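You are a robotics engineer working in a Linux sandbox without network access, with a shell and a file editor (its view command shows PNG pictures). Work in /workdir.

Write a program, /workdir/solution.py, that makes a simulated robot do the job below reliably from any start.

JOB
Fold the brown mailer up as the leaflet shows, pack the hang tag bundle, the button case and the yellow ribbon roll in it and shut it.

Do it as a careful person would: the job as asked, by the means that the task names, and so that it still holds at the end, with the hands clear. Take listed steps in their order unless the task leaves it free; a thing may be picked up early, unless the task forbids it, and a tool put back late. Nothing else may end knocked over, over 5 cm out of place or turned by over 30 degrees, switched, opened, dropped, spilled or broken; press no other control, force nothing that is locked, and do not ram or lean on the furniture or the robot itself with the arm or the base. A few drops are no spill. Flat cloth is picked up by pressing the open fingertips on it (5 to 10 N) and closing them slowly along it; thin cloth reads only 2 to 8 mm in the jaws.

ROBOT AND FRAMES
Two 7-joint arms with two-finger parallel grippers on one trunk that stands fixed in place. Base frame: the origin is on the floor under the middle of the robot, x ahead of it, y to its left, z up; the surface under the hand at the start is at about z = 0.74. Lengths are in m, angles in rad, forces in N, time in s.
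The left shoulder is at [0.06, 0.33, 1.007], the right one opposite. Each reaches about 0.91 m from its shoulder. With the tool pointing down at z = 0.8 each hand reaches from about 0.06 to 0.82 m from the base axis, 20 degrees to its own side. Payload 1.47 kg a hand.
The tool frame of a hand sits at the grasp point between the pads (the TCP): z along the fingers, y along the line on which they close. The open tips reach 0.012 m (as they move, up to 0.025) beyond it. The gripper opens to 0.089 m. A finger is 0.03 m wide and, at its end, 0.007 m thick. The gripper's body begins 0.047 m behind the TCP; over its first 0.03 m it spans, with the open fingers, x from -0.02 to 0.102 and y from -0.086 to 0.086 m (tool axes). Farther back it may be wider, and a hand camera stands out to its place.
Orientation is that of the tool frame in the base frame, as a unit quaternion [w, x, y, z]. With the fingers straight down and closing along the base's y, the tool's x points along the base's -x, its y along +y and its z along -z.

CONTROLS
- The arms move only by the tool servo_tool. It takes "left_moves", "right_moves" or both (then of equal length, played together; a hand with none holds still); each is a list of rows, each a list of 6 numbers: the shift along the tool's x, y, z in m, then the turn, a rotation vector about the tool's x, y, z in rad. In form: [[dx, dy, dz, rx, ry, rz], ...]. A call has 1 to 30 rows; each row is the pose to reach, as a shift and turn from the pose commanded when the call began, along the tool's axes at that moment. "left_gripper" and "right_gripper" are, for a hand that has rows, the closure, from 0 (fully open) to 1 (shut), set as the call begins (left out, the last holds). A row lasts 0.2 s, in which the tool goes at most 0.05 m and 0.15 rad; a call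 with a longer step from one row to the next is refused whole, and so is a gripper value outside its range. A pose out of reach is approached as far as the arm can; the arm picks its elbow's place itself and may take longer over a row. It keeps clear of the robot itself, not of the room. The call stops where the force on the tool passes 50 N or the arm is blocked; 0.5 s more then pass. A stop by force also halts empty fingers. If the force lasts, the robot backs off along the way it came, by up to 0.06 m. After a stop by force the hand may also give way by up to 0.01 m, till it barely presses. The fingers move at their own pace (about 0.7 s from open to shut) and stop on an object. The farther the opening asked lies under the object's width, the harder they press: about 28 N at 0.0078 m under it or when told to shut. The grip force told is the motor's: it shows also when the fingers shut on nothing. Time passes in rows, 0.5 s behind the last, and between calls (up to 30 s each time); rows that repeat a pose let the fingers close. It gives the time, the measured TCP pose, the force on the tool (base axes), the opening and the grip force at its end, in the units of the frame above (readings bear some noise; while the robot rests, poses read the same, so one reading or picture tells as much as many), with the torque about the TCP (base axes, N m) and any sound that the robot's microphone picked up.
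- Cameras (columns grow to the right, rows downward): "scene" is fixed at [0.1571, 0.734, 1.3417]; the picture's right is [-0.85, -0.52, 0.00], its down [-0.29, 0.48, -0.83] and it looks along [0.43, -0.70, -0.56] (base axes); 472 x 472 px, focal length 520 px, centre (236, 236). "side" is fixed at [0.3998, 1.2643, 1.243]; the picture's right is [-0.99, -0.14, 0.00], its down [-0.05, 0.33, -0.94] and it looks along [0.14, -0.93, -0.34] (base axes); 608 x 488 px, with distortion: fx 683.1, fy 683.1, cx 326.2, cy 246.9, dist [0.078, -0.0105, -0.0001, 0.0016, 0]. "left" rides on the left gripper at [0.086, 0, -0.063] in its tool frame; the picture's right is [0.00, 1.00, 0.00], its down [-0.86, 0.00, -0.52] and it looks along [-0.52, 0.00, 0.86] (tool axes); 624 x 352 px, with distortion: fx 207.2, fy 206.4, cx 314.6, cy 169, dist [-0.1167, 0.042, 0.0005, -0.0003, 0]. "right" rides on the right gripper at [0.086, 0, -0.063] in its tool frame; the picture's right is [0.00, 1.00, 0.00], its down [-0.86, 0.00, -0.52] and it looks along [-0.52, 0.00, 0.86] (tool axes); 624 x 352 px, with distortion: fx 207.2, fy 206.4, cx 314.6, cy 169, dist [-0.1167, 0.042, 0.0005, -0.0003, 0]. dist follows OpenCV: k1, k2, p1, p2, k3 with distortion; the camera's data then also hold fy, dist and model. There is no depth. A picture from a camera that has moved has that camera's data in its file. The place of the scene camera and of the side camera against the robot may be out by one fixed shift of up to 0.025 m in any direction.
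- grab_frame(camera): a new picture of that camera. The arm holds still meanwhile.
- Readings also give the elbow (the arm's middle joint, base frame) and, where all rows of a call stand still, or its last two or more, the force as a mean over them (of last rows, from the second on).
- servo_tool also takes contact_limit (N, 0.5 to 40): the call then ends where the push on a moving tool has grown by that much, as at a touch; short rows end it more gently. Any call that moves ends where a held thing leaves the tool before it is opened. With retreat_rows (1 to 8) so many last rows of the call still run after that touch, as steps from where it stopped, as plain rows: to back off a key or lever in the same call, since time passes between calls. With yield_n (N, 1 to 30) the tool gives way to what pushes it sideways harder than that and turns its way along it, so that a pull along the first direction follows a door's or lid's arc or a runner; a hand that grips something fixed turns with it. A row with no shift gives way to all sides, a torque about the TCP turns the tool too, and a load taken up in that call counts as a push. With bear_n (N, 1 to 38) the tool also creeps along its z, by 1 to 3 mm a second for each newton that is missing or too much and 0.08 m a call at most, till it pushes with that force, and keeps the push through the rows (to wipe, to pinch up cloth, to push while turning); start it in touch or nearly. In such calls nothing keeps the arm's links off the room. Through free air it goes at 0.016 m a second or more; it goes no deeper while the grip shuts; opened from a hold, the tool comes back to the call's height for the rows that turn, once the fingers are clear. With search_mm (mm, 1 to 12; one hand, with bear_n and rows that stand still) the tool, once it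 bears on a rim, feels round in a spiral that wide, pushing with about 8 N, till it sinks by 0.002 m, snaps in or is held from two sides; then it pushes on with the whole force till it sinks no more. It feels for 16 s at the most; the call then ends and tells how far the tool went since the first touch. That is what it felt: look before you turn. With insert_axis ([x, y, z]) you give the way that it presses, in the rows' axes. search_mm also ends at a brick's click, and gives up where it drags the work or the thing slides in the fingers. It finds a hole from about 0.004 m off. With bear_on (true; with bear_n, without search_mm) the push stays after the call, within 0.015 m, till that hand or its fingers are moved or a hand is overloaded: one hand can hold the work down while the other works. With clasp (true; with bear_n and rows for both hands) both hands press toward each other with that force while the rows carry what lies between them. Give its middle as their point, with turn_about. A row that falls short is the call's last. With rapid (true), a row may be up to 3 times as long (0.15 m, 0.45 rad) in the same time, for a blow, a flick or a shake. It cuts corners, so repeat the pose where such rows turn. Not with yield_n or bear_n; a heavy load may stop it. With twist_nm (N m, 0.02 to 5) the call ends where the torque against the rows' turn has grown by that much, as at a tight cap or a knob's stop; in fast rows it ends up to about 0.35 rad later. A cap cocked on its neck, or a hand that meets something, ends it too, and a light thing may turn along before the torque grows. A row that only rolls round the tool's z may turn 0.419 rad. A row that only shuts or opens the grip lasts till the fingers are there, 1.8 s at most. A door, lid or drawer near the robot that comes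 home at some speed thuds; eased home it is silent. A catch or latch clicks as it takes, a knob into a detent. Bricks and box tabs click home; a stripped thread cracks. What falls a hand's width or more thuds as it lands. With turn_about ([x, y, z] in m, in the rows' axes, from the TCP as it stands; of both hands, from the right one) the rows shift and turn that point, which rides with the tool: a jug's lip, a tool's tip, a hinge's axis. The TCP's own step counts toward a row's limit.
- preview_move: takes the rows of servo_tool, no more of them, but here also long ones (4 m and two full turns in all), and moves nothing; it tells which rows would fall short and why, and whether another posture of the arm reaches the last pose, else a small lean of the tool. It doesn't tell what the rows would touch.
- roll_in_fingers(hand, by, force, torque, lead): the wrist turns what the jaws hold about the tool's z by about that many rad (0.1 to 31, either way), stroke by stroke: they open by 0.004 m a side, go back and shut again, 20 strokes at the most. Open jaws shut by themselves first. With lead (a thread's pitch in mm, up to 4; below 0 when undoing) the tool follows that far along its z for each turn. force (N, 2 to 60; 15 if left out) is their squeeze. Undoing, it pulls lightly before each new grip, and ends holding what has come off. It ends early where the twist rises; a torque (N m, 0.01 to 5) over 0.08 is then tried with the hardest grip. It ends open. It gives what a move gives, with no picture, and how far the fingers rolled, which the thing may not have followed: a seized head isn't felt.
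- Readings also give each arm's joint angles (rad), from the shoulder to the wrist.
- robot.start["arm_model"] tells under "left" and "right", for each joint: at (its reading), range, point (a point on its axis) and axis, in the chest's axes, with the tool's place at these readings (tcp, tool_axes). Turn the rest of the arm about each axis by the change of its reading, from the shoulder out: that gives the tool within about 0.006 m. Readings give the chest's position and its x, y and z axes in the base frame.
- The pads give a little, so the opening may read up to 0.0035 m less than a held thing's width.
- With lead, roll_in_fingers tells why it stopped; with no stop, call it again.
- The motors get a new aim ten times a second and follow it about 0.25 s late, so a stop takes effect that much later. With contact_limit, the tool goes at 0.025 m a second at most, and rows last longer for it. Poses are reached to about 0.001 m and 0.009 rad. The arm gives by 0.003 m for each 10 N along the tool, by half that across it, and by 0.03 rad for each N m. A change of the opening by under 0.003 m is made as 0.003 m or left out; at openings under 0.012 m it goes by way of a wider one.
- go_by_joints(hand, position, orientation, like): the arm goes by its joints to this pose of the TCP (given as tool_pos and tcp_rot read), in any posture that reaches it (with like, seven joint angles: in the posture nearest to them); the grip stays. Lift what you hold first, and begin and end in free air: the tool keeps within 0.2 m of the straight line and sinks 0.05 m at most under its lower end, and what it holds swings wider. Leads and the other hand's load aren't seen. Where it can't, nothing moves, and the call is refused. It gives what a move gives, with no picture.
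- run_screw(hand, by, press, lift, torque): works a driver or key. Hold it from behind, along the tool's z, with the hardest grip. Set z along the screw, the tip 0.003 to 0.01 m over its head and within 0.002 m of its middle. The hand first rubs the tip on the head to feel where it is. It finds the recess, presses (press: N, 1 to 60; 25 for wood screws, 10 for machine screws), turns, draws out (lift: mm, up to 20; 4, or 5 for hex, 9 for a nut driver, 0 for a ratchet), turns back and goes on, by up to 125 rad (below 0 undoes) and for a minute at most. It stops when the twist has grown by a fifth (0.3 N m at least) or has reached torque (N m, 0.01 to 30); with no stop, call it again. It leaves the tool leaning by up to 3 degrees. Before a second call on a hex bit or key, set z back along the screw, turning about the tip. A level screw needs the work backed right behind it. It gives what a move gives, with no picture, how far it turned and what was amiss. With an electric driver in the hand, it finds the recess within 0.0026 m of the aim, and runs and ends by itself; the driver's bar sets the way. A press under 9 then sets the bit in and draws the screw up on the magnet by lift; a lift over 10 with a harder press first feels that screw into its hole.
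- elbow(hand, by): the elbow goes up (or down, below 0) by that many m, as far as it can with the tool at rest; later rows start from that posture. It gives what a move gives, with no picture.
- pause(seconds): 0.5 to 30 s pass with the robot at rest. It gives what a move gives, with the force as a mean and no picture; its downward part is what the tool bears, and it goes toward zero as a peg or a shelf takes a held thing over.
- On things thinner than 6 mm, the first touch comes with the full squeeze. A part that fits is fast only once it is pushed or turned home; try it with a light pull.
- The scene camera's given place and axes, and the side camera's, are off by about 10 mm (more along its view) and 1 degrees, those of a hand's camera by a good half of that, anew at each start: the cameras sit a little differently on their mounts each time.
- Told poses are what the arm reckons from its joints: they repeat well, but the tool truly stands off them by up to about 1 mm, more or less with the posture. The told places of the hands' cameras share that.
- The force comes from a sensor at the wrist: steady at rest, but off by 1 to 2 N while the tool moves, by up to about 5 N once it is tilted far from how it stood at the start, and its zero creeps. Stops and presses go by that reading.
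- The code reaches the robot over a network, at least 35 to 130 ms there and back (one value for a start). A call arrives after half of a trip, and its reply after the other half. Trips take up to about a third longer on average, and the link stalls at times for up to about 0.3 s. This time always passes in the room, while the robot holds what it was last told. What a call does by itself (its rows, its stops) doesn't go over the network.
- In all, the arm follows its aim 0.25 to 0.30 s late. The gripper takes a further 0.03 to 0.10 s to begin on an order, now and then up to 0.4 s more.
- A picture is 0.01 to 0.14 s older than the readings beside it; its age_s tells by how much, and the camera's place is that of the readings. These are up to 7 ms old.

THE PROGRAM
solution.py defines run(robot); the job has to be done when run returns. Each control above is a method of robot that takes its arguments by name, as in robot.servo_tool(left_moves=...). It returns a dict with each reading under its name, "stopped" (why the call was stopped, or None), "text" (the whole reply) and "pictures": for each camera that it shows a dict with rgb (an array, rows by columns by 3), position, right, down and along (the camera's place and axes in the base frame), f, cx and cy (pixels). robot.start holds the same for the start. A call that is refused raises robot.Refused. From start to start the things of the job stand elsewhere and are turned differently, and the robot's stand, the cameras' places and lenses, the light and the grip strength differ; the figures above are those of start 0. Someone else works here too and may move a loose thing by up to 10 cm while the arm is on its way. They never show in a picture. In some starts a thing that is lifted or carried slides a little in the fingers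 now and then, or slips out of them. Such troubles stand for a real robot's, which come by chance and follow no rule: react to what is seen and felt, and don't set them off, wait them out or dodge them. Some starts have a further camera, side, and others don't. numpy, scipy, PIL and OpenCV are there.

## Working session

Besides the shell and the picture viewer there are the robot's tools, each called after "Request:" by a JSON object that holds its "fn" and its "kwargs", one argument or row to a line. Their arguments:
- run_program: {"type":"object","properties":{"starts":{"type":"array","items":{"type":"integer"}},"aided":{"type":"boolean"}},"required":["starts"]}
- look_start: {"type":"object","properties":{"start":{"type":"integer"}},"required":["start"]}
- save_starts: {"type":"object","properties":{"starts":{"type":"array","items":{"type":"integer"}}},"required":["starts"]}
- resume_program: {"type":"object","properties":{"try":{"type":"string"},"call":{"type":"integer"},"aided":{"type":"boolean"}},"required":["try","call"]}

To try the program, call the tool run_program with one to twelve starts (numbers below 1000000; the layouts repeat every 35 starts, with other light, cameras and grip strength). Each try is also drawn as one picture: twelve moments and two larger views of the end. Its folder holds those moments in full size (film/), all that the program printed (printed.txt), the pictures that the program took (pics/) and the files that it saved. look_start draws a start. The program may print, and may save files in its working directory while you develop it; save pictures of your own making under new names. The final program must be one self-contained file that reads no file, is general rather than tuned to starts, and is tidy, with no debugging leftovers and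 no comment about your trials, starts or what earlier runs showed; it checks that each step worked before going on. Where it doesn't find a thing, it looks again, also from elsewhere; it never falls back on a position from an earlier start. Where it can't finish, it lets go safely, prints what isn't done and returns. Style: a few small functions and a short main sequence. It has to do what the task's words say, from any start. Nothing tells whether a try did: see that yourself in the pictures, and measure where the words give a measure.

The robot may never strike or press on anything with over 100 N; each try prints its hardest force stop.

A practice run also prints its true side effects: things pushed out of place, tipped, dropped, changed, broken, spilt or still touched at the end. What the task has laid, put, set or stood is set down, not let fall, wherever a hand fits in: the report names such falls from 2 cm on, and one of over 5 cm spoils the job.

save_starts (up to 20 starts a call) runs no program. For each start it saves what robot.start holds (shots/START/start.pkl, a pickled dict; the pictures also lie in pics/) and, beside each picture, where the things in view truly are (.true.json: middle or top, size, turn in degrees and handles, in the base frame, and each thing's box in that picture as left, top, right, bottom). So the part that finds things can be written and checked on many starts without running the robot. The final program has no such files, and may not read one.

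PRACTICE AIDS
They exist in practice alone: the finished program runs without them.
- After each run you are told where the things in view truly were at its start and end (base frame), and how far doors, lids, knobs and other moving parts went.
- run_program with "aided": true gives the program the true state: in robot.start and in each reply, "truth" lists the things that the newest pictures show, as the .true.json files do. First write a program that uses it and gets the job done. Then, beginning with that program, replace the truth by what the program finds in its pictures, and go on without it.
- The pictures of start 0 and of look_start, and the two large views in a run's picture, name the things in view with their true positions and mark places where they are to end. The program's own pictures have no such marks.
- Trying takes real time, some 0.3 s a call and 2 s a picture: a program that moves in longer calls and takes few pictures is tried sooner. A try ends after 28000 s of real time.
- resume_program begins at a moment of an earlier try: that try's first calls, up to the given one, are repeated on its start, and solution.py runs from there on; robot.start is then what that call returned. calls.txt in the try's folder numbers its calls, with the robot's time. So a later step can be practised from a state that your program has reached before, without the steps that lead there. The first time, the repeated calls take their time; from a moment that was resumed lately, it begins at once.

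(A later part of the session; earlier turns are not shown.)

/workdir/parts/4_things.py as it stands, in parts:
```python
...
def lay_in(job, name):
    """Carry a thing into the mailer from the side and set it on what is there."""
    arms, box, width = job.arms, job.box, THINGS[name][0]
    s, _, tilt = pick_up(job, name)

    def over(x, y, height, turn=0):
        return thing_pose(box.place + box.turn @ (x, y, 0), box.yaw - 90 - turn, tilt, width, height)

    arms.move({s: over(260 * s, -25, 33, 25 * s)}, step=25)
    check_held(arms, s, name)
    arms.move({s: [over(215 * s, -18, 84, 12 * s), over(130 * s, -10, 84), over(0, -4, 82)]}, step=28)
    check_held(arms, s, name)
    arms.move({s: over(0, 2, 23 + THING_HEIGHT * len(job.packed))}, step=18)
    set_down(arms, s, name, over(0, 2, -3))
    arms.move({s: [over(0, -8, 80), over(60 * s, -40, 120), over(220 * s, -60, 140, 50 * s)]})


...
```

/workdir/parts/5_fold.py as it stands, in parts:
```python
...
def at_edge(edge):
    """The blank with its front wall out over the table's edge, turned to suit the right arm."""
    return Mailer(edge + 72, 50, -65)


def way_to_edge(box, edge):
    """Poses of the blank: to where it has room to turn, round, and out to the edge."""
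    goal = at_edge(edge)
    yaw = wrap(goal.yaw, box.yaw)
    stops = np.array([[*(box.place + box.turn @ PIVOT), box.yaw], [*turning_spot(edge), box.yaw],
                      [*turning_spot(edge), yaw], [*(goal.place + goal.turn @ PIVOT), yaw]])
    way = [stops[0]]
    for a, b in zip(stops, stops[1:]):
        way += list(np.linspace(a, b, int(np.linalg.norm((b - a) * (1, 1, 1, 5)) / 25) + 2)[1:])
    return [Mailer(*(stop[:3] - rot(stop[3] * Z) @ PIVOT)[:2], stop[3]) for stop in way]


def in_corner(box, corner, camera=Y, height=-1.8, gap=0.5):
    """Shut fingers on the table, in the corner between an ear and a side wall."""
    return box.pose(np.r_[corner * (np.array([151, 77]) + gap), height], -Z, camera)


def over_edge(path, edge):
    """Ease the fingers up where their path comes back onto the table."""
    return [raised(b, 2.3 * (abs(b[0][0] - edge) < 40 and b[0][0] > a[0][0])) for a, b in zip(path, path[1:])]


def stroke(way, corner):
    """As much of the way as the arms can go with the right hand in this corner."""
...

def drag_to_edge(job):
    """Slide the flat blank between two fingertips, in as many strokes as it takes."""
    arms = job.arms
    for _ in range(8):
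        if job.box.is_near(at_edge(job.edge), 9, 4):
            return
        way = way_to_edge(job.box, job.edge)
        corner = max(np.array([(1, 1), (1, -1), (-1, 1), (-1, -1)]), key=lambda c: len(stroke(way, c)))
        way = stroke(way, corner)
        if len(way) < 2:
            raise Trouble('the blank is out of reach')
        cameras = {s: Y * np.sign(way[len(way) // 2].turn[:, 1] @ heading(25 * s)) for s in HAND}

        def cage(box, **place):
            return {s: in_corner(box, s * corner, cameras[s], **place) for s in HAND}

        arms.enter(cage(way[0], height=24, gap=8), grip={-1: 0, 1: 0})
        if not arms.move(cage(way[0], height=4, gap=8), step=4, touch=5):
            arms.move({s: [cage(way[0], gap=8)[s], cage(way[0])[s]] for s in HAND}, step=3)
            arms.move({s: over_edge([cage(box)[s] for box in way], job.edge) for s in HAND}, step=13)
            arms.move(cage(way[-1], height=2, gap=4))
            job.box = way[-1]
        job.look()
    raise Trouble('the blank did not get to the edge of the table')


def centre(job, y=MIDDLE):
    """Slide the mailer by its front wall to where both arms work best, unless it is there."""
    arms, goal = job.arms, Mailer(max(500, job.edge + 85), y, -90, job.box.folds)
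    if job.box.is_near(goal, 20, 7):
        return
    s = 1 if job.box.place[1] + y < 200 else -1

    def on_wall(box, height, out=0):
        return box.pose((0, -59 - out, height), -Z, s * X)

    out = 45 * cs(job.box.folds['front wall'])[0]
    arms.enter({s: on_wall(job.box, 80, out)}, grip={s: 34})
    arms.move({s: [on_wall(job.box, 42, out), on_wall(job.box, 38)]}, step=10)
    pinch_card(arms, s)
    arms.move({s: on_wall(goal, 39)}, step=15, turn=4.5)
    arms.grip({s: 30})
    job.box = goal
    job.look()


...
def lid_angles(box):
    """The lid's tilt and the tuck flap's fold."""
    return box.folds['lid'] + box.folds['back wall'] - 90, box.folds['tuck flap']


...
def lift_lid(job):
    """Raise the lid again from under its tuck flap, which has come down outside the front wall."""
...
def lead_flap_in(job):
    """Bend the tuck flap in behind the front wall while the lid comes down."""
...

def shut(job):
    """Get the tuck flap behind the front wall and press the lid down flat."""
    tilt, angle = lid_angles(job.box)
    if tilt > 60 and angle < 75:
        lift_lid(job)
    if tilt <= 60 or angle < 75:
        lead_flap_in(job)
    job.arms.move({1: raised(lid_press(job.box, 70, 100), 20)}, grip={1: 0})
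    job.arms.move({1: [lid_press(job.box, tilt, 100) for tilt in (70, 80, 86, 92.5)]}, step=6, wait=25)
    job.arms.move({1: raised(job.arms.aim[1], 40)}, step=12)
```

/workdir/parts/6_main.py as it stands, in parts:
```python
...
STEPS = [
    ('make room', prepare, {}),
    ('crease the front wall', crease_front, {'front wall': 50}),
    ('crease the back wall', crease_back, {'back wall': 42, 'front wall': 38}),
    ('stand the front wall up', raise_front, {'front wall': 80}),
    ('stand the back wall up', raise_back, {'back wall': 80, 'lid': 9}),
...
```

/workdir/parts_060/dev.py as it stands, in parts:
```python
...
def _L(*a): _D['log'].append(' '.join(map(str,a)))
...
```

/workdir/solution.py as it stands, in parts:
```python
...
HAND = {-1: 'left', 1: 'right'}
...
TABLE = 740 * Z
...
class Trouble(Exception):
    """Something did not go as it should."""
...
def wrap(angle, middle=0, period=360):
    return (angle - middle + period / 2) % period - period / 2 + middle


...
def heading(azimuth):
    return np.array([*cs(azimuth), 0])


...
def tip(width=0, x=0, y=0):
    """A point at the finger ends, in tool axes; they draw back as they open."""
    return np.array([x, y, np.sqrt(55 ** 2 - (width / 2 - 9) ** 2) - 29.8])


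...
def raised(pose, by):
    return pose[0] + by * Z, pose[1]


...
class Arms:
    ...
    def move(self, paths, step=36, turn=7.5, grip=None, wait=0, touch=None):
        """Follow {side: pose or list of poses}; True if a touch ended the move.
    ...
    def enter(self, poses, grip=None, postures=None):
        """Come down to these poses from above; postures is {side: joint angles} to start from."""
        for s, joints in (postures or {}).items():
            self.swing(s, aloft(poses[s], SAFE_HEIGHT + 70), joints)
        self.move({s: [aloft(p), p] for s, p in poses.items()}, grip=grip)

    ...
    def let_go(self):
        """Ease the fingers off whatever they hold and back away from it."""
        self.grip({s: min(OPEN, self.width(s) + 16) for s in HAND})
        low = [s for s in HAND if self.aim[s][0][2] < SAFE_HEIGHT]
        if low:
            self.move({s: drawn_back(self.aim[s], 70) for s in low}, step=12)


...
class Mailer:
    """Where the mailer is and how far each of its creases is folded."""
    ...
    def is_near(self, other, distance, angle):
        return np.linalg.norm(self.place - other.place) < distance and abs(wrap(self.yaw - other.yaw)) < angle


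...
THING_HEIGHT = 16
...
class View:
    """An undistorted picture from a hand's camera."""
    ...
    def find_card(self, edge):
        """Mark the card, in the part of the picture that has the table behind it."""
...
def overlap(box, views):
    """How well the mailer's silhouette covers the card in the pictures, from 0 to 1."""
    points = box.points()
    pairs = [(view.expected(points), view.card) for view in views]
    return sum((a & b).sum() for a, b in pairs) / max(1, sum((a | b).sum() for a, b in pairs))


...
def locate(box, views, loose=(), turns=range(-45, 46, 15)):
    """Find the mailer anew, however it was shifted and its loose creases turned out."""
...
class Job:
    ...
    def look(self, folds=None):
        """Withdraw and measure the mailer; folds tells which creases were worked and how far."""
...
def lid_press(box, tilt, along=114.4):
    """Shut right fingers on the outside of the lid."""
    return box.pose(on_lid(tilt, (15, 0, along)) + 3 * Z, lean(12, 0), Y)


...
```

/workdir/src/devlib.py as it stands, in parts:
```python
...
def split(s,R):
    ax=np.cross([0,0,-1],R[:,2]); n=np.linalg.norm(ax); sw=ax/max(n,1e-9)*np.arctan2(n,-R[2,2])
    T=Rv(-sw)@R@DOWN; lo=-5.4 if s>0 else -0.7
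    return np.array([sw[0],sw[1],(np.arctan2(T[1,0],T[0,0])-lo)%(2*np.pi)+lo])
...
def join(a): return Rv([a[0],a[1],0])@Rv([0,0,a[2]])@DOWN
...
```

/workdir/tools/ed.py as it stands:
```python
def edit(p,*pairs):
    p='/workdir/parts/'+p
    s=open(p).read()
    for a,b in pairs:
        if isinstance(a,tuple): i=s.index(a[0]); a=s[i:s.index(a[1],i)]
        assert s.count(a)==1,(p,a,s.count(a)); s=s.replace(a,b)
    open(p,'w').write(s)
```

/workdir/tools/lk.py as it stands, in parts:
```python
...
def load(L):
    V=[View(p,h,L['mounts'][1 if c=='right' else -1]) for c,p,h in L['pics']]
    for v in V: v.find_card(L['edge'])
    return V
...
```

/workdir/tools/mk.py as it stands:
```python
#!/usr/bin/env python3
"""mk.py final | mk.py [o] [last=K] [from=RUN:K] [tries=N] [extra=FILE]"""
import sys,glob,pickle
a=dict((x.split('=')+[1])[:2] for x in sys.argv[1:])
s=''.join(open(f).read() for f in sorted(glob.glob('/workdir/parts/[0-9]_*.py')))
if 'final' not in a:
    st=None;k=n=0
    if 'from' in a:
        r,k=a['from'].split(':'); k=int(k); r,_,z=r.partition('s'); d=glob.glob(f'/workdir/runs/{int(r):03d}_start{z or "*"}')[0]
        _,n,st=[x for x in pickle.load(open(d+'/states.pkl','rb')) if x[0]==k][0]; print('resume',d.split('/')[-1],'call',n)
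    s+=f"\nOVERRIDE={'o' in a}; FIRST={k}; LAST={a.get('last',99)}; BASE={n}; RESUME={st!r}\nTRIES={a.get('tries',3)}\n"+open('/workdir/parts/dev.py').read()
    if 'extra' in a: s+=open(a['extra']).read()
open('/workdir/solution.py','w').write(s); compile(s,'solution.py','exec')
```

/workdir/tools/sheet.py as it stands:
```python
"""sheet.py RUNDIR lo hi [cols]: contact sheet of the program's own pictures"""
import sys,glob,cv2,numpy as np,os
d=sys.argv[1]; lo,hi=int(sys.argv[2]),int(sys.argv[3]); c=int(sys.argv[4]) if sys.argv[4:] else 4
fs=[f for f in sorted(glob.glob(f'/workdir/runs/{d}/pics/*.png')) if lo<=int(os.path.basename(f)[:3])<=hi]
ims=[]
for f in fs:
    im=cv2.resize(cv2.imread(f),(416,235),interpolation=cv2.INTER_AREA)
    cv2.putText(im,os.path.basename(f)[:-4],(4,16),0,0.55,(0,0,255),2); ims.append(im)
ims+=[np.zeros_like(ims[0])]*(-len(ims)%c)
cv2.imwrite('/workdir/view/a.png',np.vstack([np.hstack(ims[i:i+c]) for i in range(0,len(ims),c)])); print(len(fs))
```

```bash
cd /workdir; for d in runs/060_start*; do grep ' shut:' $d/log.txt | tail -2 | head -1 | cut -c1-110;  grep ' look ' $d/log.txt | tail -1 | cut -c1-100; done; python3 - <<'E'
import sys; sys.path.insert(0,'/workdir')
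from solution import *
b=Mailer(0,0,0)
for t in (85,90,92.5):
    p,R=lid_press(b,t,100); print(t,p+R@tip(0))
E
```

```text
#415 shut:1219 l[ 1 95 28]F[0.7 0.6 0.2]w70 r[ 14 -41  64]F[-0.  -0.4  2.4]w0 m[ 0 -1]y0t0 lid90 eRF90 Ri87 wR
  look (518,23,-88) o0.91 err[ 1.1 -0.1]0.2 Lt91/95 wR84/89 lid87/90 Li90/86
#471 shut:1219 l[ 1 95 27]F[ 0.1 -1.5 -1.4]w70 r[ 15 -41  64]F[ 0.1 -0.1  2.5]w0 m[ 0 -1]y-0t0 lid91 eRB90 tuc
  look (507,28,-85) o0.91 err[-0.6  0.3]0.6 Lt90/95 lid89/91 Li90/85
#427 shut:1219 l[ 1 95 27]F[ 0.4 -0.3  0.1]w70 r[ 15 -41  64]F[ 0.2 -1.1  2. ]w0 m[-1  0]y-0t0 eLB90 lid90 wR8
  look (505,16,-90) o0.91 err[-0.7 -2. ]-0.5 Lt90/95 wL83/88 wR84/89 lid89/90 Li90/85
#419 shut:1219 l[ 2 96 28]F[-0.3  0.8 -0.2]w70 r[ 15 -41  64]F[-0.2  0.3  3.1]w0 m[0 0]y1t0 eLB90 lid90 eRF90 
  look (510,15,-95) o0.91 err[-0.4 -0.6]-0.4 wR84/89 wL84/89 lid88/90 Li90/86
#463 shut:1219 l[ 1 96 27]F[-0.3  0.  -0.3]w70 r[ 15 -41  64]F[-0.7 -0.4  2.2]w0 m[1 0]y0t0 eLB90 lid90 Ri86 w
  look (510,26,-88) o0.91 err[-1.8  0.8]0.2 wL84/88 wR83/89 lid84/90 Li93/85 Ri90/86
#440 shut:1219 l[ 2 95 27]F[ 0.5 -0.2 -0.4]w70 r[ 15 -41  64]F[-0.7 -0.7  1.9]w0 m[-2  0]y1t0 F89 eLB90 lid91 
  look (515,16,-95) o0.90 err[ 0.6 -3.3]-0.7 Lt90/95 wL84/88 wR83/89 lid85/91 Li90/85
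#425 shut:1219 l[ 1 96 28]F[0.3 0.6 0.1]w70 r[ 15 -41  64]F[-0.  -0.5  2.7]w0 m[-1  0]y-0t0 eLB90 lid90 eRB90 
  look (499,25,-88) o0.93 err[-1.2 -1.8]0.2 wR85/89 lid89/90 Li90/86 eLF85/90
#493 shut:1219 l[ 1 95 28]F[-0.7 -0.5  0.2]w70 r[ 15 -41  64]F[-0.  -0.3  2.6]w0 m[0 0]y0t0 lid91 Ri87 wR89 tu
  look (515,27,-89) o0.91 err[-0.6  1. ]-0.0 Lt90/95 wR83/89 wL84/88 lid88/91 Li90/85
#443 shut:1219 l[ 1 95 28]F[-2.4 -0.8  0.7]w70 r[ 15 -41  64]F[0.5 0.6 2.8]w0 m[-1 -1]y-0t0 lid90 eRB90 Ri87 w
  look (501,20,-92) o0.91 err[-0.8 -0.9]-0.4 lid89/90 Li90/86
#458 shut:1219 l[ 2 95 28]F[-0.1 -1.  -0.7]w70 r[ 15 -41  64]F[-0.5  0.3  2.5]w0 m[1 0]y1t0 lid90 Ri86 wR89 tu
  look (511,26,-88) o0.92 err[-1.3  0.6]-0.0 wR83/89 lid87/90 Li90/86
#425 shut:1219 l[ 1 95 28]F[-0.1  0.  -0.1]w70 r[ 15 -41  64]F[0.7 1.1 2.7]w0 m[ 0 -3]y-0t0 lid91 eRF90 Ri85 R
  look (515,26,-90) o0.91 err[ 0.3 -0.5]0.1 Lt90/95 Rt90/95 lid89/91 Li90/85 Ri90/85
#408 shut:1219 l[ 2 95 27]F[-0.6 -0.8 -0.4]w70 r[ 15 -41  64]F[0.2 0.1 2.2]w0 m[ 0 -1]y1t0 lid91 Ri86 wR88 Rt9
  look (503,24,-90) o0.92 err[-1.7  0.3]-0.1 wL82/88 wR83/88 lid88/91 Li93/86 Ri90/86
85 [ 15.         -40.61946981  76.21557427]
90 [ 15.  -41.   67.5]
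92.5 [ 15.         -40.90482216  63.13806126]
```

```bash
cd /workdir; for s in 214 251; do sed -n '46,110p' runs/062_start$s/calls.txt | awk '{printf "%s:%.1f%s ",$1,$2-l,($4=="servo_tool"?"":"("substr($4,1,4)")"); l=$2}'; echo; done; ls runs/062_start251/pics | grep png | sed -n '15,28p' | tr '\n' ' '; echo; ls runs/062_start214/pics | grep png | sed -n '15,24p' | tr '\n' ' '; python3 tools/sheet.py 062_start251 53 130 4
```

```text
46:84.4(grab) 47:5.6 48:1.6 49:1.6 50:1.8 51:4.8 52:4.6 53:1.5 54:1.5 55:5.5 56:1.3 57:1.2(go_b) 58:2.2 59:0.1(grab) 60:0.1(grab) 61:5.7 62:4.1 63:1.0 64:1.6 65:1.6 66:2.6 67:4.2 68:1.8 69:2.0 70:3.1 71:3.7(go_b) 72:2.3 73:0.1(grab) 74:0.1(grab) 75:5.4 76:1.4 77:1.6 78:1.8 79:3.3 80:0.8 81:4.7 82:1.2 83:2.2 84:0.1(grab) 85:0.2(grab) 86:5.5 87:4.1 88:1.0 89:1.6 90:1.6 91:2.7 92:4.6 93:2.2 94:2.0 95:3.4 96:3.7(go_b) 97:2.3 98:0.1(grab) 99:0.1(grab) 100:5.6 101:1.2 102:2.7 103:1.8 104:3.2 105:1.5 106:1.2 107:1.6 108:4.9 109:2.6 110:4.6 
46:86.9(go_b) 47:0.1(grab) 48:0.1(grab) 49:5.5 50:3.4 51:1.8 52:1.8 53:4.7 54:4.8 55:1.8 56:1.6 57:5.5 58:4.7 59:0.8 60:1.8(go_b) 61:2.5(go_b) 62:2.2 63:0.1(grab) 64:0.2(grab) 65:5.4 66:1.0 67:1.6 68:1.8 69:4.7 70:2.0 71:1.6 72:4.8 73:1.2 74:2.2 75:0.1(grab) 76:0.1(grab) 77:5.5 78:1.1 79:1.6 80:1.9 81:1.1 82:1.8 83:1.8 84:5.5 85:1.0(go_b) 86:2.4 87:0.1(grab) 88:0.1(grab) 89:5.4 90:1.2 91:1.6 92:1.8 93:1.9 94:1.8 95:1.8 96:4.7 97:2.2 98:0.1(grab) 99:0.1(grab) 100:5.3 101:1.0 102:1.6 103:1.9 104:2.6 105:1.6 106:4.8 107:1.2 108:2.2 109:0.0(grab) 110:0.2(grab) 
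060_left.png 061_right.png 082_left.png 083_right.png 097_left.png 098_right.png 111_left.png 112_right.png 125_left.png 126_right.png 138_left.png 139_right.png 154_left.png 155_right.png 
057_left.png 058_right.png 075_left.png 076_right.png 093_left.png 094_right.png 106_left.png 107_right.png 123_left.png 124_right.png 10
```

View /workdir/view/a.png

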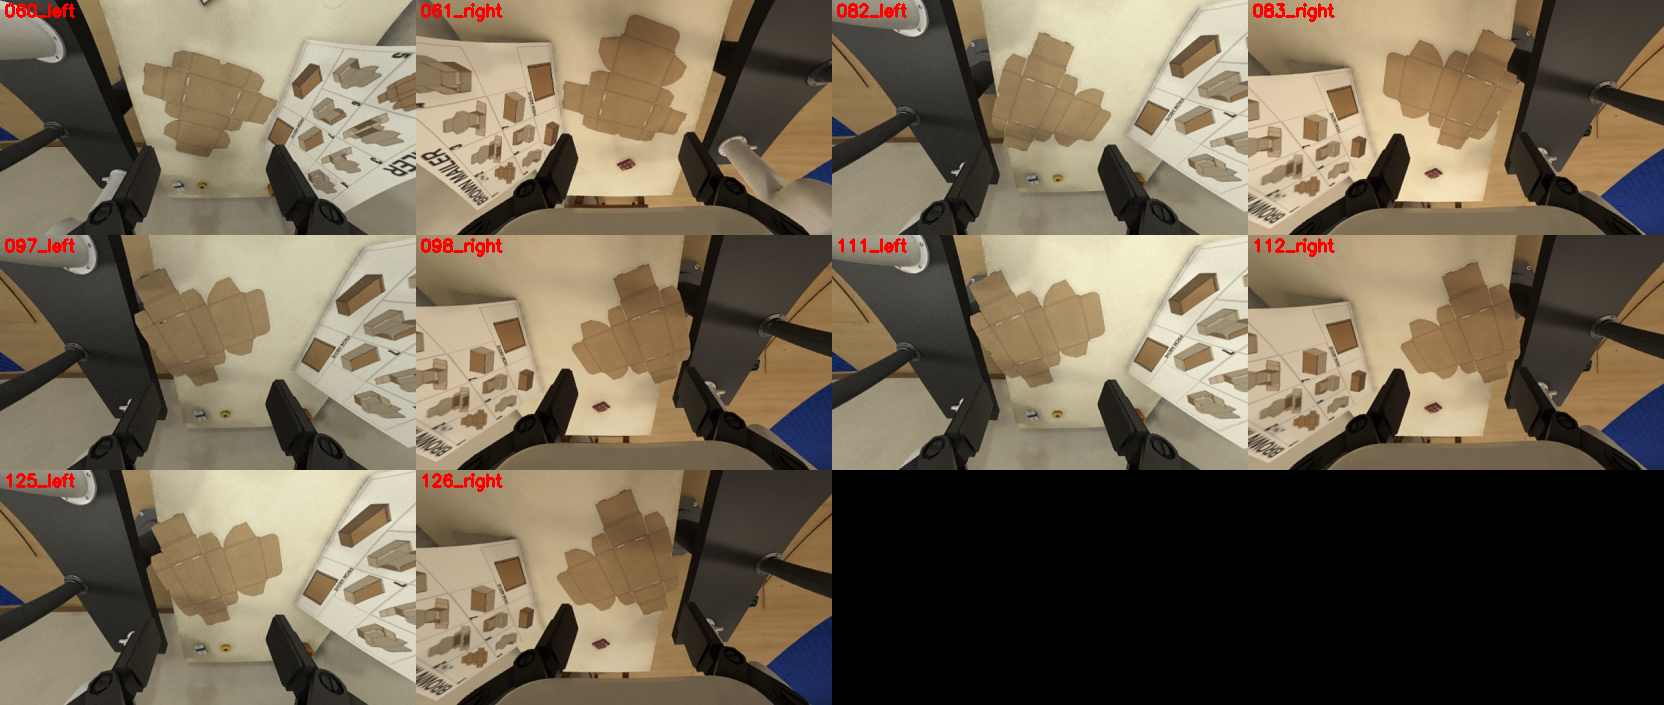

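```bash
cd /workdir/tools; python3 mk.py last=1 tries=3
```

```text
(no output)
```

Request:
{"fn": "run_program", "kwargs": {
  "starts": [214,251],
  "aided": true
}}

```text
start 214: the program ran to its end; ended at 157 s after 77 calls; force stops 0; side effects: none; picture: runs/063_start214/film.png
truly, at the start (base frame, m): brown mailer middle [0.474, 0.161, 0.741], turned -133.0 degrees; hang tag bundle middle [0.558, -0.152, 0.748], turned 52.0 degrees; brown mailer inside top [0.477, 0.158, 0.743], turned -133.0 degrees; button case middle [0.545, 0.435, 0.748], turned 47.0 degrees; yellow ribbon roll middle [0.555, -0.26, 0.748], turned -37.0 degrees; brown mailer front wall middle [0.408, 0.222, 0.741], turned to 0.0 degrees (shut 90.0, open 0.0); brown mailer left front ear middle [0.489, 0.306, 0.741], turned to -0.0 degrees (shut 90.0, open 0.0); brown mailer left outer wall middle [0.56, 0.252, 0.741], turned to -0.0 degrees (shut 90.0, open 0.0); brown mailer right front ear middle [0.329, 0.137, 0.741], turned to -0.0 degrees (shut 90.0, open 0.0); brown mailer left wall top middle [0.584, 0.277, 0.741], turned to 0.0 degrees (shut 90.0, open 0.0); brown mailer right outer wall middle [0.388, 0.07, 0.741], turned to -0.0 degrees (shut 90.0, open 0.0); brown mailer back wall middle [0.54, 0.098, 0.741], turned to -0.0 degrees (shut 90.0, open 0.0); brown mailer left inner wall middle [0.607, 0.302, 0.741], turned to 0.0 degrees (shut 90.0, open 0.0); brown mailer left back ear middle [0.619, 0.184, 0.741], turned to 0.0 degrees (shut 90.0, open 0.0); brown mailer right wall top middle [0.365, 0.044, 0.741], turned to 0.0 degrees (shut 90.0, open 0.0); brown mailer right inner wall middle [0.341, 0.019, 0.741], turned to 0.0 degrees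 (shut 90.0, open 0.0)
truly, at the end (base frame, m): brown mailer middle [0.392, 0.052, 0.742], turned -65.0 degrees; hang tag bundle middle [0.641, -0.382, 0.748], turned 51.0 degrees; brown mailer inside top [0.396, 0.053, 0.743], turned -65.0 degrees; button case middle [0.545, 0.435, 0.748], turned 47.0 degrees; yellow ribbon roll middle [0.504, -0.387, 0.748], turned -36.0 degrees; brown mailer right front ear middle [0.371, -0.087, 0.765], turned to 0.0 degrees (shut 90.0, open 0.0); brown mailer left back ear middle [0.423, 0.195, 0.742], turned to 0.0 degrees (shut 90.0, open 0.0); brown mailer right outer wall middle [0.445, -0.061, 0.742], turned to 0.0 degrees (shut 90.0, open 0.0); brown mailer right wall top middle [0.46, -0.093, 0.742], turned to 0.0 degrees (shut 90.0, open 0.0); brown mailer right inner wall middle [0.475, -0.124, 0.742], turned to 0.0 degrees (shut 90.0, open 0.0); brown mailer front wall middle [0.321, 0.018, 0.766], turned to 50.4 degrees (shut 90.0, open 0.0); brown mailer left outer wall middle [0.339, 0.165, 0.742], turned to 0.1 degrees (shut 90.0, open 0.0); brown mailer left lid wing middle [0.51, 0.224, 0.742], turned to 0.0 degrees (shut 90.0, open 0.0); brown mailer left wall top middle [0.324, 0.196, 0.742], turned to 0.0 degrees (shut 90.0, open 0.0); brown mailer left front ear middle [0.272, 0.123, 0.765], turned to 0.9 degrees (shut 90.0, open 0.0); brown mailer back wall middle [0.474, 0.09, 0.742], turned to 0.0 degrees (shut 90.0, open 0.0)
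truly, parts that move: brown mailer front wall turns from 90 (shut) to 0 (open) degrees: 0 at the start, 0 to 93.8 on the way, 50.4 at the end; brown mailer left front ear turns from 90 (shut) to 0 (open) degrees: -0 at the start, -0 to 2 on the way, 0.9 at the end; brown mailer left outer wall turns from 90 (shut) to 0 (open) degrees: -0 at the start, -0 to 0.1 on the way, 0.1 at the end; brown mailer right front ear turns from 90 (shut) to 0 (open) degrees: -0 at the start, -0 to -0 on the way, 0 at the end; brown mailer left wall top turns from 90 (shut) to 0 (open) degrees: 0 at the start, 0 to 0 on the way, 0 at the end; brown mailer right outer wall turns from 90 (shut) to 0 (open) degrees: -0 at the start, -0 to -0 on the way, 0 at the end; brown mailer back wall turns from 90 (shut) to 0 (open) degrees: -0 at the start, -0 to 0.5 on the way, 0 at the end; brown mailer left inner wall turns from 90 (shut) to 0 (open) degrees: 0 at the start, 0 to 0 on the way, -0 at the end
The mailer is folded, packed and shut.

start 251: the program ran to its end; ended at 197 s after 92 calls; force stops 0; side effects: none; picture: runs/063_start251/film.png
truly, at the start (base frame, m): brown mailer middle [0.547, 0.14, 0.741], turned 163.0 degrees; hang tag bundle middle [0.343, -0.192, 0.748], turned -73.0 degrees; brown mailer inside top [0.546, 0.136, 0.743], turned 163.0 degrees; button case middle [0.548, 0.436, 0.748], turned -148.0 degrees; yellow ribbon roll middle [0.562, -0.33, 0.748], turned 95.0 degrees; brown mailer right front ear middle [0.463, 0.259, 0.741], turned to -0.0 degrees (shut 90.0, open 0.0); brown mailer right outer wall middle [0.428, 0.177, 0.741], turned to -0.0 degrees (shut 90.0, open 0.0); brown mailer right wall top middle [0.395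, 0.187, 0.741], turned to 0.0 degrees (shut 90.0, open 0.0); brown mailer right inner wall middle [0.362, 0.197, 0.741], turned to 0.0 degrees (shut 90.0, open 0.0); brown mailer tuck flap middle [0.469, -0.113, 0.741], turned to -0.0 degrees (shut 90.0, open 0.0); brown mailer right lid wing middle [0.393, -0.001, 0.741], turned to 0.0 degrees (shut 90.0, open 0.0); brown mailer front wall middle [0.574, 0.226, 0.741], turned to 0.0 degrees (shut 90.0, open 0.0); brown mailer right back ear middle [0.41, 0.089, 0.741], turned to 0.0 degrees (shut 90.0, open 0.0); brown mailer lid middle [0.494, -0.032, 0.741], turned to -0.0 degrees (shut 90.0, open 0.0); brown mailer back wall middle [0.52, 0.053, 0.741], turned to -0.0 degrees (shut 90.0, open 0.0); brown mailer left lid wing middle [0.594, -0.063, 0.741], turned to 0.0 degrees (shut 90.0, open 0.0)
truly, at the end (base frame, m): brown mailer middle [0.341, 0.049, 0.742], turned -66.0 degrees; hang tag bundle middle [0.377, -0.395, 0.748], turned -73.0 degrees; brown mailer inside top [0.345, 0.051, 0.743], turned -66.0 degrees; button case middle [0.548, 0.436, 0.748], turned -148.0 degrees; yellow ribbon roll middle [0.505, -0.392, 0.748], turned 95.0 degrees; brown mailer right front ear middle [0.318, -0.089, 0.765], turned to 0.1 degrees (shut 90.0, open 0.0); brown mailer right wall top middle [0.407, -0.097, 0.742], turned to 0.1 degrees (shut 90.0, open 0.0); brown mailer right inner wall middle [0.421, -0.128, 0.742], turned to 0.0 degrees (shut 90.0, open 0.0); brown mailer right outer wall middle [0.392, -0.065, 0.742], turned to 0.1 degrees (shut 90.0, open 0.0); brown mailer left back ear middle [0.375, 0.191, 0.742], turned to 0.0 degrees (shut 90.0, open 0.0); brown mailer left lid wing middle [0.462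, 0.219, 0.742], turned to 0.0 degrees (shut 90.0, open 0.0); brown mailer right back ear middle [0.47, -0.02, 0.742], turned to 0.1 degrees (shut 90.0, open 0.0); brown mailer back wall middle [0.424, 0.086, 0.742], turned to 0.0 degrees (shut 90.0, open 0.0); brown mailer lid middle [0.505, 0.123, 0.742], turned to -0.0 degrees (shut 90.0, open 0.0); brown mailer front wall middle [0.269, 0.017, 0.766], turned to 51.0 degrees (shut 90.0, open 0.0); brown mailer left outer wall middle [0.29, 0.163, 0.742], turned to 0.1 degrees (shut 90.0, open 0.0)
truly, parts that move: brown mailer right front ear turns from 90 (shut) to 0 (open) degrees: -0 at the start, -0 to 0.1 on the way, 0.1 at the end; brown mailer right outer wall turns from 90 (shut) to 0 (open) degrees: -0 at the start, -0 to 0.1 on the way, 0.1 at the end; brown mailer right wall top turns from 90 (shut) to 0 (open) degrees: 0 at the start, 0 to 0.1 on the way, 0.1 at the end; brown mailer right inner wall turns from 90 (shut) to 0 (open) degrees: 0 at the start, 0 to 0 on the way, 0 at the end; brown mailer tuck flap turns from 90 (shut) to 0 (open) degrees: -0 at the start, -0 to -0 on the way, 0 at the end; brown mailer right lid wing turns from 90 (shut) to 0 (open) degrees: 0 at the start, 0 to 0 on the way, 0 at the end; brown mailer front wall turns from 90 (shut) to 0 (open) degrees: 0 at the start, 0 to 94.8 on the way, 51 at the end; brown mailer right back ear turns from 90 (shut) to 0 (open) degrees: 0 at the start, -0.3 to 0.1 on the way, 0.1 at the end
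The mailer is folded, packed and shut.
```

```bash
cd /workdir; python3 tools/mk.py final; for s in 214 251; do sed -n '/== 1/,$p' runs/063_start$s/log.txt | grep -E 'drag|look' | cut -c1-150; echo; done; cat > tools/refit.py <<'E'
"""refit.py RUN DEVRUN pic [pic..]: fit the flat blank in an unaided run's pictures"""
import sys,json,glob,pickle; sys.path.insert(0,'/workdir')
from solution import *
np.set_printoptions(suppress=True,precision=1)
L=pickle.load(open(f'/workdir/runs/{sys.argv[2]}/looks.pkl','rb'))[0]
def view(f,s):
    p=json.load(open(f[:-3]+'json')); p['rgb']=cv2.imread(f)[:,:,::-1]
    A=np.array([p['right'],p['down'],p['along']]).T; M=np.array([[0,1,0],[-.857,0,-.515],[-.515,0,.857]]).T
    R=A@M.T; v=View(p,(1e3*np.array(p['position'])-TABLE-R@(86,0,-63),R),L['mounts'][s]); v.find_card(L['edge']); return v
print('edge',L['edge'])
for n in map(int,sys.argv[3:]):
    V=[view(f'/workdir/runs/{sys.argv[1]}/pics/{n+i:03d}_{HAND[s]}.png',s) for i,s in enumerate(HAND)]
    b=locate(Mailer(L['edge']+100,0,-65),V,['front wall'],turns=range(0,360,15)); print(n,b.place[:2],round(wrap(b.yaw)),round(b.folds['front wall']),round(overlap(b,V),2))
E
python3 tools/refit.py 062_start214 063_start214 57 75 93 106 123; python3 tools/refit.py 062_start251 063_start251 60 82 97 111 125 138
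```

```text
#49 drag_to_edge:815 l[-159  -85   24]F[ 0.1 -0.3  0.1]w0 r[159  84  24]F[ 0.2 -0.1  0. ]w0 m[0 0]y-1t0 
#50 drag_to_edge:816 l[-159  -85    4]F[ 0.1 -0.1  0.1]w0 r[159  85   4]F[-0.1  0.1  0.3]w0 m[0 0]y-1t0 
#51 drag_to_edge:817 l[-151  -78    0]F[-0.6 -2.   3.4]w0 r[151  78   0]F[1.6 1.2 3.2]w0 m[0 0]y-1t0 
#54 drag_to_edge:818 l[ 156 -158   -2]F[ 0.3 -2.1  0. ]w0 Jl[ 0.9 -0.2 -0.2  3.  -0.1  0.4  1.3] r[127 181   0]F[0.5 2.7 2.2]w0 m[139  12]y68t0 
#55 drag_to_edge:819 l[ 157 -162    2]F[ 0.1 -0.2  0. ]w0 Jl[ 0.9 -0.2 -0.2  3.  -0.1  0.4  1.3] r[125 185   2]F[ 0.5 -0.1  0. ]w0 m[139  12]y68t0 
  look (388,52,296) o0.97 err[-0.1  0.9]0.6 
  look (392,53,296) o0.97 err[0.5 0.6]0.5 F49/50

#49 drag_to_edge:815 l[-159  -84   25]F[ 0.  -0.1  0. ]w0 r[160  86  26]F[-0.1 -0.3  0.1]w0 m[-1  0]y-0t0 
#50 drag_to_edge:816 l[-159  -84    4]F[0.1 0.1 0.1]w0 r[160  85   5]F[-0.1 -0.3  0.2]w0 m[-1  0]y-0t0 
#51 drag_to_edge:817 l[-153  -78    0]F[-0.4 -1.8  3.2]w0 r[153  78   0]F[1.3 0.8 2.7]w0 m[-1  0]y-0t0 
#54 drag_to_edge:818 l[200 -14   0]F[-2.8 -2.7  5.9]w0 r[ 56 295   2]F[ 4.9  0.3 12.1]w0 m[134 144]y86t0 
#55 drag_to_edge:819 l[204 -17   1]F[ 0.  -0.1 -0.2]w0 r[ 53 300   3]F[ 0.5 -0.6  2. ]w0 m[132 146]y86t0 
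  look (376,39,249) o0.98 err[-1.4 -0.1]0.4 
#66 drag_to_edge:815 l[-158   85   25]F[ 0.2 -0.2  0. ]w0 r[159 -85  24]F[-0.4  0.3  0.5]w0 m[-1  1]y-0t0 
#67 drag_to_edge:816 l[-158   85    4]F[ 0.3  0.  -0.1]w0 r[159 -85   4]F[-0.2  0.2  0. ]w0 m[-1  1]y-0t0 
#68 drag_to_edge:817 l[-152   78    0]F[-0.8  0.8  2. ]w0 r[152 -78  -1]F[-0.2 -0.1  0.3]w0 m[-1  1]y-0t0 
#70 drag_to_edge:818 l[-156  -95    0]F[1.3 1.1 2.9]w0 r[164  15   0]F[0.6 2.3 3.4]w0 m[  4 -40]y45t0 
#71 drag_to_edge:819 l[-162  -95    2]F[ 0.2 -0.2 -0.2]w0 r[170  15   2]F[-0.2  0.5  0. ]w0 m[  4 -40]y45t0 
  look (336,49,295) o0.98 err[-0.9  0.3]0.2 
  look (340,49,295) o0.98 err[-1.3  0.2]0.4 F50/51

edge 314.4480564093637
57 [473.8 161.4] -133 -1 0.97
75 [389.8  52.4] -65 1 0.97
93 [417.3  64.4] -64 38 0.97
106 [386.9  48.8] -63 35 0.97
123 [387.9  48.8] -63 53 0.97
edge 264.9677136143322
60 [545.7 140.5] 163 -2 0.98
82 [378.3  39. ] -111 0 0.98
97 [323.9  46.9] -69 -1 0.98
111 [334.4  37.8] -69 -2 0.98
125 [371.8  10.2] -69 -1 0.98
138 [336.4  50.1] -66 -2 0.98
```

```bash
cd /workdir/tools; cp -r ../parts ../parts_062; cp ../solution.py /tmp/sol_old.py; grep -l 'def drag_to_edge' ../parts/*; python3 - <<'E'
from ed import edit
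import glob
f=[p.split('/')[-1] for p in glob.glob('../parts/[0-9]*.py') if 'def drag_to_edge' in open(p).read()][0]
edit(f,
("""    way = [stops[0]]
""","""    if box.is_near(goal, 60, 15):
        stops = stops[[0, -1]]
    way = [stops[0]]
"""),
(("def drag_to_edge(job):","def centre(job"),'''def best_corner(way, edge):
    """The right hand's corner for the longest stroke, with both fingers on the table if that can be."""
    def merit(corner):
        boxes = stroke(way, corner)
        return len(boxes), all(in_corner(box, s * corner)[0][0] > edge + 15 for box in boxes for s in HAND)

    return max(np.array([(1, 1), (1, -1), (-1, 1), (-1, -1)]), key=merit)


def drag(job):
    """Slide the flat blank between two fingertips, as far toward the edge as one stroke goes."""
    arms, way = job.arms, way_to_edge(job.box, job.edge)
    corner = best_corner(way, job.edge)
    way = stroke(way, corner)
    if len(way) < 2:
        raise Trouble('the blank is out of reach')
    cameras = {s: Y * np.sign(way[len(way) // 2].turn[:, 1] @ heading(25 * s)) for s in HAND}

    def cage(box, **place):
        return {s: in_corner(box, s * corner, cameras[s], **place) for s in HAND}

    arms.enter(cage(way[0], height=24, gap=8), grip={-1: 0, 1: 0})
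    if not arms.move(cage(way[0], height=4, gap=8), step=4, touch=5):
        arms.move({s: [cage(way[0], gap=8)[s], cage(way[0])[s]] for s in HAND}, step=3)
        arms.move({s: over_edge([cage(box)[s] for box in way], job.edge) for s in HAND}, step=13)
        arms.move(cage(way[-1], height=2, gap=4))
        job.box = way[-1]


def drag_to_edge(job):
    for _ in range(8):
        if job.box.is_near(at_edge(job.edge), 9, 4):
            return
        try:
            drag(job)
        except Trouble:
            job.arms.let_go()
        job.look()
    raise Trouble('the blank did not get to the edge of the table')


'''))
edit('4_things.py',
('''    """Carry a thing into the mailer from the side and set it on what is there."""
''','''    """Carry a thing into the mailer from the side and set it on what is there, clear of the tuck flap's place."""
'''),
("over(0, 2, 23 + THING_HEIGHT","over(0, 8, 23 + THING_HEIGHT"),("over(0, 2, -3)","over(0, 8, -3)"))
edit('5_fold.py',
(("def shut(job):","    job.arms.move({1: raised(job.arms.aim[1], 40)}"),'''def shut(job):
    """Get the tuck flap behind the front wall and press the lid down flat."""
    tilt, angle = lid_angles(job.box)
    if tilt > 60 and angle < 75:
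        lift_lid(job)
    if tilt <= 60 or angle < 75:
        lead_flap_in(job)
    job.arms.move({1: raised(lid_press(job.box, 70, 100), 20)}, grip={1: 0})
    if job.arms.move({1: [lid_press(job.box, tilt, 100) for tilt in (70, 80, 86, 92.5)]}, step=6, wait=25, touch=15):
        raise Trouble('something keeps the lid from going down')
'''))
E
python3 mk.py final; cd ..; awk 'length>120' solution.py; cat > /tmp/strokes.py <<'E'
import sys,glob,pickle,importlib.util,numpy as np
def load(p):
    s=importlib.util.spec_from_file_location('m',p); m=importlib.util.module_from_spec(s); s.loader.exec_module(m); return m
old,new=load('/tmp/sol_old.py'),load('/workdir/solution.py')
lay={}
for d in sorted(glob.glob('/workdir/runs/0[3-6]*/looks.pkl')):
    try: L=pickle.load(open(d,'rb'))[0]
    except Exception: continue
    if L['tag']=='survey' and 'brown mailer' in L['truth']:
        m=L['truth']['brown mailer']; lay[int(d.split('start')[1].split('/')[0])%35]=(1e3*m['centre'][0],1e3*m['centre'][1],m['yaw'],L['edge'])
pickle.dump(lay,open('/tmp/lay.pkl','wb'))
def sim(m,x,y,yaw,edge):
    b=m.Mailer(x,y,yaw); out=[]
    for _ in range(8):
        if b.is_near(m.at_edge(edge),9,4): break
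        w=m.way_to_edge(b,edge)
        c=m.best_corner(w,edge) if hasattr(m,'best_corner') else max(np.array([(1,1),(1,-1),(-1,1),(-1,-1)]),key=lambda c:len(m.stroke(w,c)))
        w=m.stroke(w,c)
        if len(w)<2: out.append('STUCK'); break
        back=False
        for s in (-1,1):
            xs=np.array([m.in_corner(q,s*c)[0][0] for q in w])-edge
            back|=bool(((np.minimum.accumulate(xs)<-5)&(xs>np.minimum.accumulate(xs)+3)&(xs>-18)).any())
        out.append(f"{'+-'[int(c[0]<0)]}{'+-'[int(c[1]<0)]}{'!' if back else ''}"); b=w[-1]
    return ' '.join(out)
for k,v in sorted(lay.items()): print(k,int(v[2]),int(v[3]),'|',sim(old,*v),'|',sim(new,*v))
for v in ((324,47,-69,265),(417,64,-64,314),(334,38,-69,265),(372,10,-69,265),(400,90,-50,265)): print(v,sim(old,*v),'|',sim(new,*v))
E
python3 /tmp/strokes.py
```

```text
../parts/5_fold.py
1 -88 364 | ++ | ++
2 -83 416 | ++ | ++
3 -100 365 | ++ | ++
4 -133 314 | ++ | ++
5 -60 265 | +- | +-
6 163 264 | ++ +- | ++ +-
7 -125 266 | +-! | +-!
8 -72 315 | ++ | +-
9 58 364 | -- +- | -- +-
10 -145 315 | ++ | ++
11 133 412 | -+ ++! ++ | -+ ++! ++
12 -8 265 | +- | +-
13 105 315 | -- +- | -- +-
14 -116 265 | +-! | +-!
15 -82 265 | +- | +-
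16 -74 364 | ++ | +-
17 -128 266 | +-! | +-!
18 -37 364 | +- | +-
19 -149 314 | ++ | ++
20 -81 316 | ++! | +-
21 80 313 | -- +- | -- +-
22 92 365 | -+ -- +-! | -+ -- +-!
23 -98 266 | +- | +-
24 -63 264 | +- | +-
25 -43 263 | +- | +-
26 -81 415 | +-! | +-!
27 -62 315 | ++! | +-
28 -45 314 | ++! | +-
29 -91 314 | ++ | +-
30 -69 364 | ++ | +-
31 -94 365 | ++ | ++
32 -106 464 | ++ | ++
33 -92 314 | ++ | +-
34 -61 364 | ++ | +-
(324, 47, -69, 265) +- | +-
(417, 64, -64, 314) ++! | +-
(334, 38, -69, 265) +- | +-
(372, 10, -69, 265) +- | +-
(400, 90, -50, 265) +- | +-
```

```bash
cd /workdir/tools; sed -i "s#glob.glob('/workdir/parts/\[0-9\]_\*.py')#glob.glob('/workdir/'+a.get('parts','parts')+'/[0-9]_*.py')#" mk.py; grep -n "parts" mk.py | head -3; cat > /tmp/x251.py <<'E'

RESUME['box']=(324,47,-69,RESUME['box'][3]); BASE=76
def _x(job):
    job.look()
    for i in range(3):
        try: drag_to_edge(job); break
        except Trouble:
            _L({k:v for k,v in job.arms.reading.items() if k=='text'})
            job.arms.let_go(); job.look()
STEPS[1]=('x',_x,{})
E
python3 mk.py parts=parts_062 from=63s251:1 last=1 tries=1 extra=/tmp/x251.py
```

```text
5:s=''.join(open(f).read() for f in sorted(glob.glob('/workdir/'+a.get('parts','parts')+'/[0-9]_*.py')))
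11:    s+=f"\nOVERRIDE={'o' in a}; FIRST={k}; LAST={a.get('last',99)}; BASE={n}; RESUME={st!r}\nTRIES={a.get('tries',3)}\n"+open('/workdir/parts/dev.py').read()
resume 063_start251 call 47
```

Request:
{"fn": "resume_program", "kwargs": {
  "try": "062_start251",
  "call": 76,
  "aided": true
}}

```text
start 251: the program ran to its end; ended at 233 s after 45 calls; force stops 2, the hardest at 50 N; side effects: none; picture: runs/064_start251/film.png
truly, at the start (base frame, m): brown mailer middle [0.547, 0.14, 0.741], turned 163.0 degrees; hang tag bundle middle [0.343, -0.192, 0.748], turned -73.0 degrees; brown mailer inside top [0.546, 0.136, 0.743], turned 163.0 degrees; button case middle [0.548, 0.436, 0.748], turned -148.0 degrees; yellow ribbon roll middle [0.562, -0.33, 0.748], turned 95.0 degrees; brown mailer right front ear middle [0.463, 0.259, 0.741], turned to -0.0 degrees (shut 90.0, open 0.0); brown mailer right outer wall middle [0.428, 0.177, 0.741], turned to -0.0 degrees (shut 90.0, open 0.0); brown mailer right wall top middle [0.395, 0.187, 0.741], turned to 0.0 degrees (shut 90.0, open 0.0); brown mailer right inner wall middle [0.362, 0.197, 0.741], turned to 0.0 degrees (shut 90.0, open 0.0); brown mailer tuck flap middle [0.469, -0.113, 0.741], turned to -0.0 degrees (shut 90.0, open 0.0); brown mailer right lid wing middle [0.393, -0.001, 0.741], turned to 0.0 degrees (shut 90.0, open 0.0); brown mailer front wall middle [0.574, 0.226, 0.741], turned to 0.0 degrees (shut 90.0, open 0.0); brown mailer right back ear middle [0.41, 0.089, 0.741], turned to 0.0 degrees (shut 90.0, open 0.0); brown mailer lid middle [0.494, -0.032, 0.741], turned to -0.0 degrees (shut 90.0, open 0.0); brown mailer back wall middle [0.52, 0.053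, 0.741], turned to -0.0 degrees (shut 90.0, open 0.0); brown mailer left lid wing middle [0.594, -0.063, 0.741], turned to 0.0 degrees (shut 90.0, open 0.0)
truly, at the end (base frame, m): brown mailer middle [0.337, 0.05, 0.742], turned -66.0 degrees; hang tag bundle middle [0.367, -0.394, 0.748], turned -73.0 degrees; brown mailer inside top [0.341, 0.052, 0.743], turned -66.0 degrees; button case middle [0.548, 0.436, 0.748], turned -148.0 degrees; yellow ribbon roll middle [0.496, -0.391, 0.748], turned 95.0 degrees; brown mailer right wall top middle [0.403, -0.095, 0.742], turned to -0.1 degrees (shut 90.0, open 0.0); brown mailer right inner wall middle [0.418, -0.127, 0.742], turned to 0.2 degrees (shut 90.0, open 0.0); brown mailer right outer wall middle [0.389, -0.064, 0.742], turned to 0.0 degrees (shut 90.0, open 0.0); brown mailer left lid wing middle [0.458, 0.221, 0.742], turned to 0.1 degrees (shut 90.0, open 0.0); brown mailer left back ear middle [0.371, 0.193, 0.742], turned to 0.1 degrees (shut 90.0, open 0.0); brown mailer right back ear middle [0.467, -0.019, 0.742], turned to 0.0 degrees (shut 90.0, open 0.0); brown mailer back wall middle [0.42, 0.088, 0.742], turned to -0.0 degrees (shut 90.0, open 0.0); brown mailer lid middle [0.501, 0.124, 0.741], turned to 0.0 degrees (shut 90.0, open 0.0); brown mailer right front ear middle [0.304, -0.092, 0.742], turned to -0.0 degrees (shut 90.0, open 0.0); brown mailer left outer wall middle [0.286, 0.164, 0.741], turned to -0.0 degrees (shut 90.0, open 0.0); brown mailer left wall top middle [0.271, 0.196, 0.742], turned to 0.2 degrees (shut 90.0, open 0.0)
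truly, parts that move: brown mailer right front ear turns from 90 (shut) to 0 (open) degrees: -0 at the start, -0.1 to 1.7 on the way, -0 at the end; brown mailer right outer wall turns from 90 (shut) to 0 (open) degrees: -0 at the start, -0.1 to 0.1 on the way, 0 at the end; brown mailer right wall top turns from 90 (shut) to 0 (open) degrees: 0 at the start, -0.4 to 0 on the way, -0.1 at the end; brown mailer right inner wall turns from 90 (shut) to 0 (open) degrees: 0 at the start, 0 to 0.5 on the way, 0.2 at the end; brown mailer tuck flap turns from 90 (shut) to 0 (open) degrees: -0 at the start, -0 to -0 on the way, -0 at the end; brown mailer right lid wing turns from 90 (shut) to 0 (open) degrees: 0 at the start, 0 to 0 on the way, 0 at the end; brown mailer front wall turns from 90 (shut) to 0 (open) degrees: 0 at the start, 0 to 0.1 on the way, 0 at the end; brown mailer right back ear turns from 90 (shut) to 0 (open) degrees: 0 at the start, -0.3 to 0 on the way, 0 at the end
  #85 TROUBLE a move was cut short: stopped in row 3 (left hand): the force on the tool passed its limit at 50 N (the readings are from after the stop); the commanded pose is now the measured one
  #98 TROUBLE a move was cut short: stopped in row 7 (left hand): the force on the tool passed its limit at 50 N (the readings are from after the stop); the commanded pose is now the measured one
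The mailer is folded, packed and shut.
```

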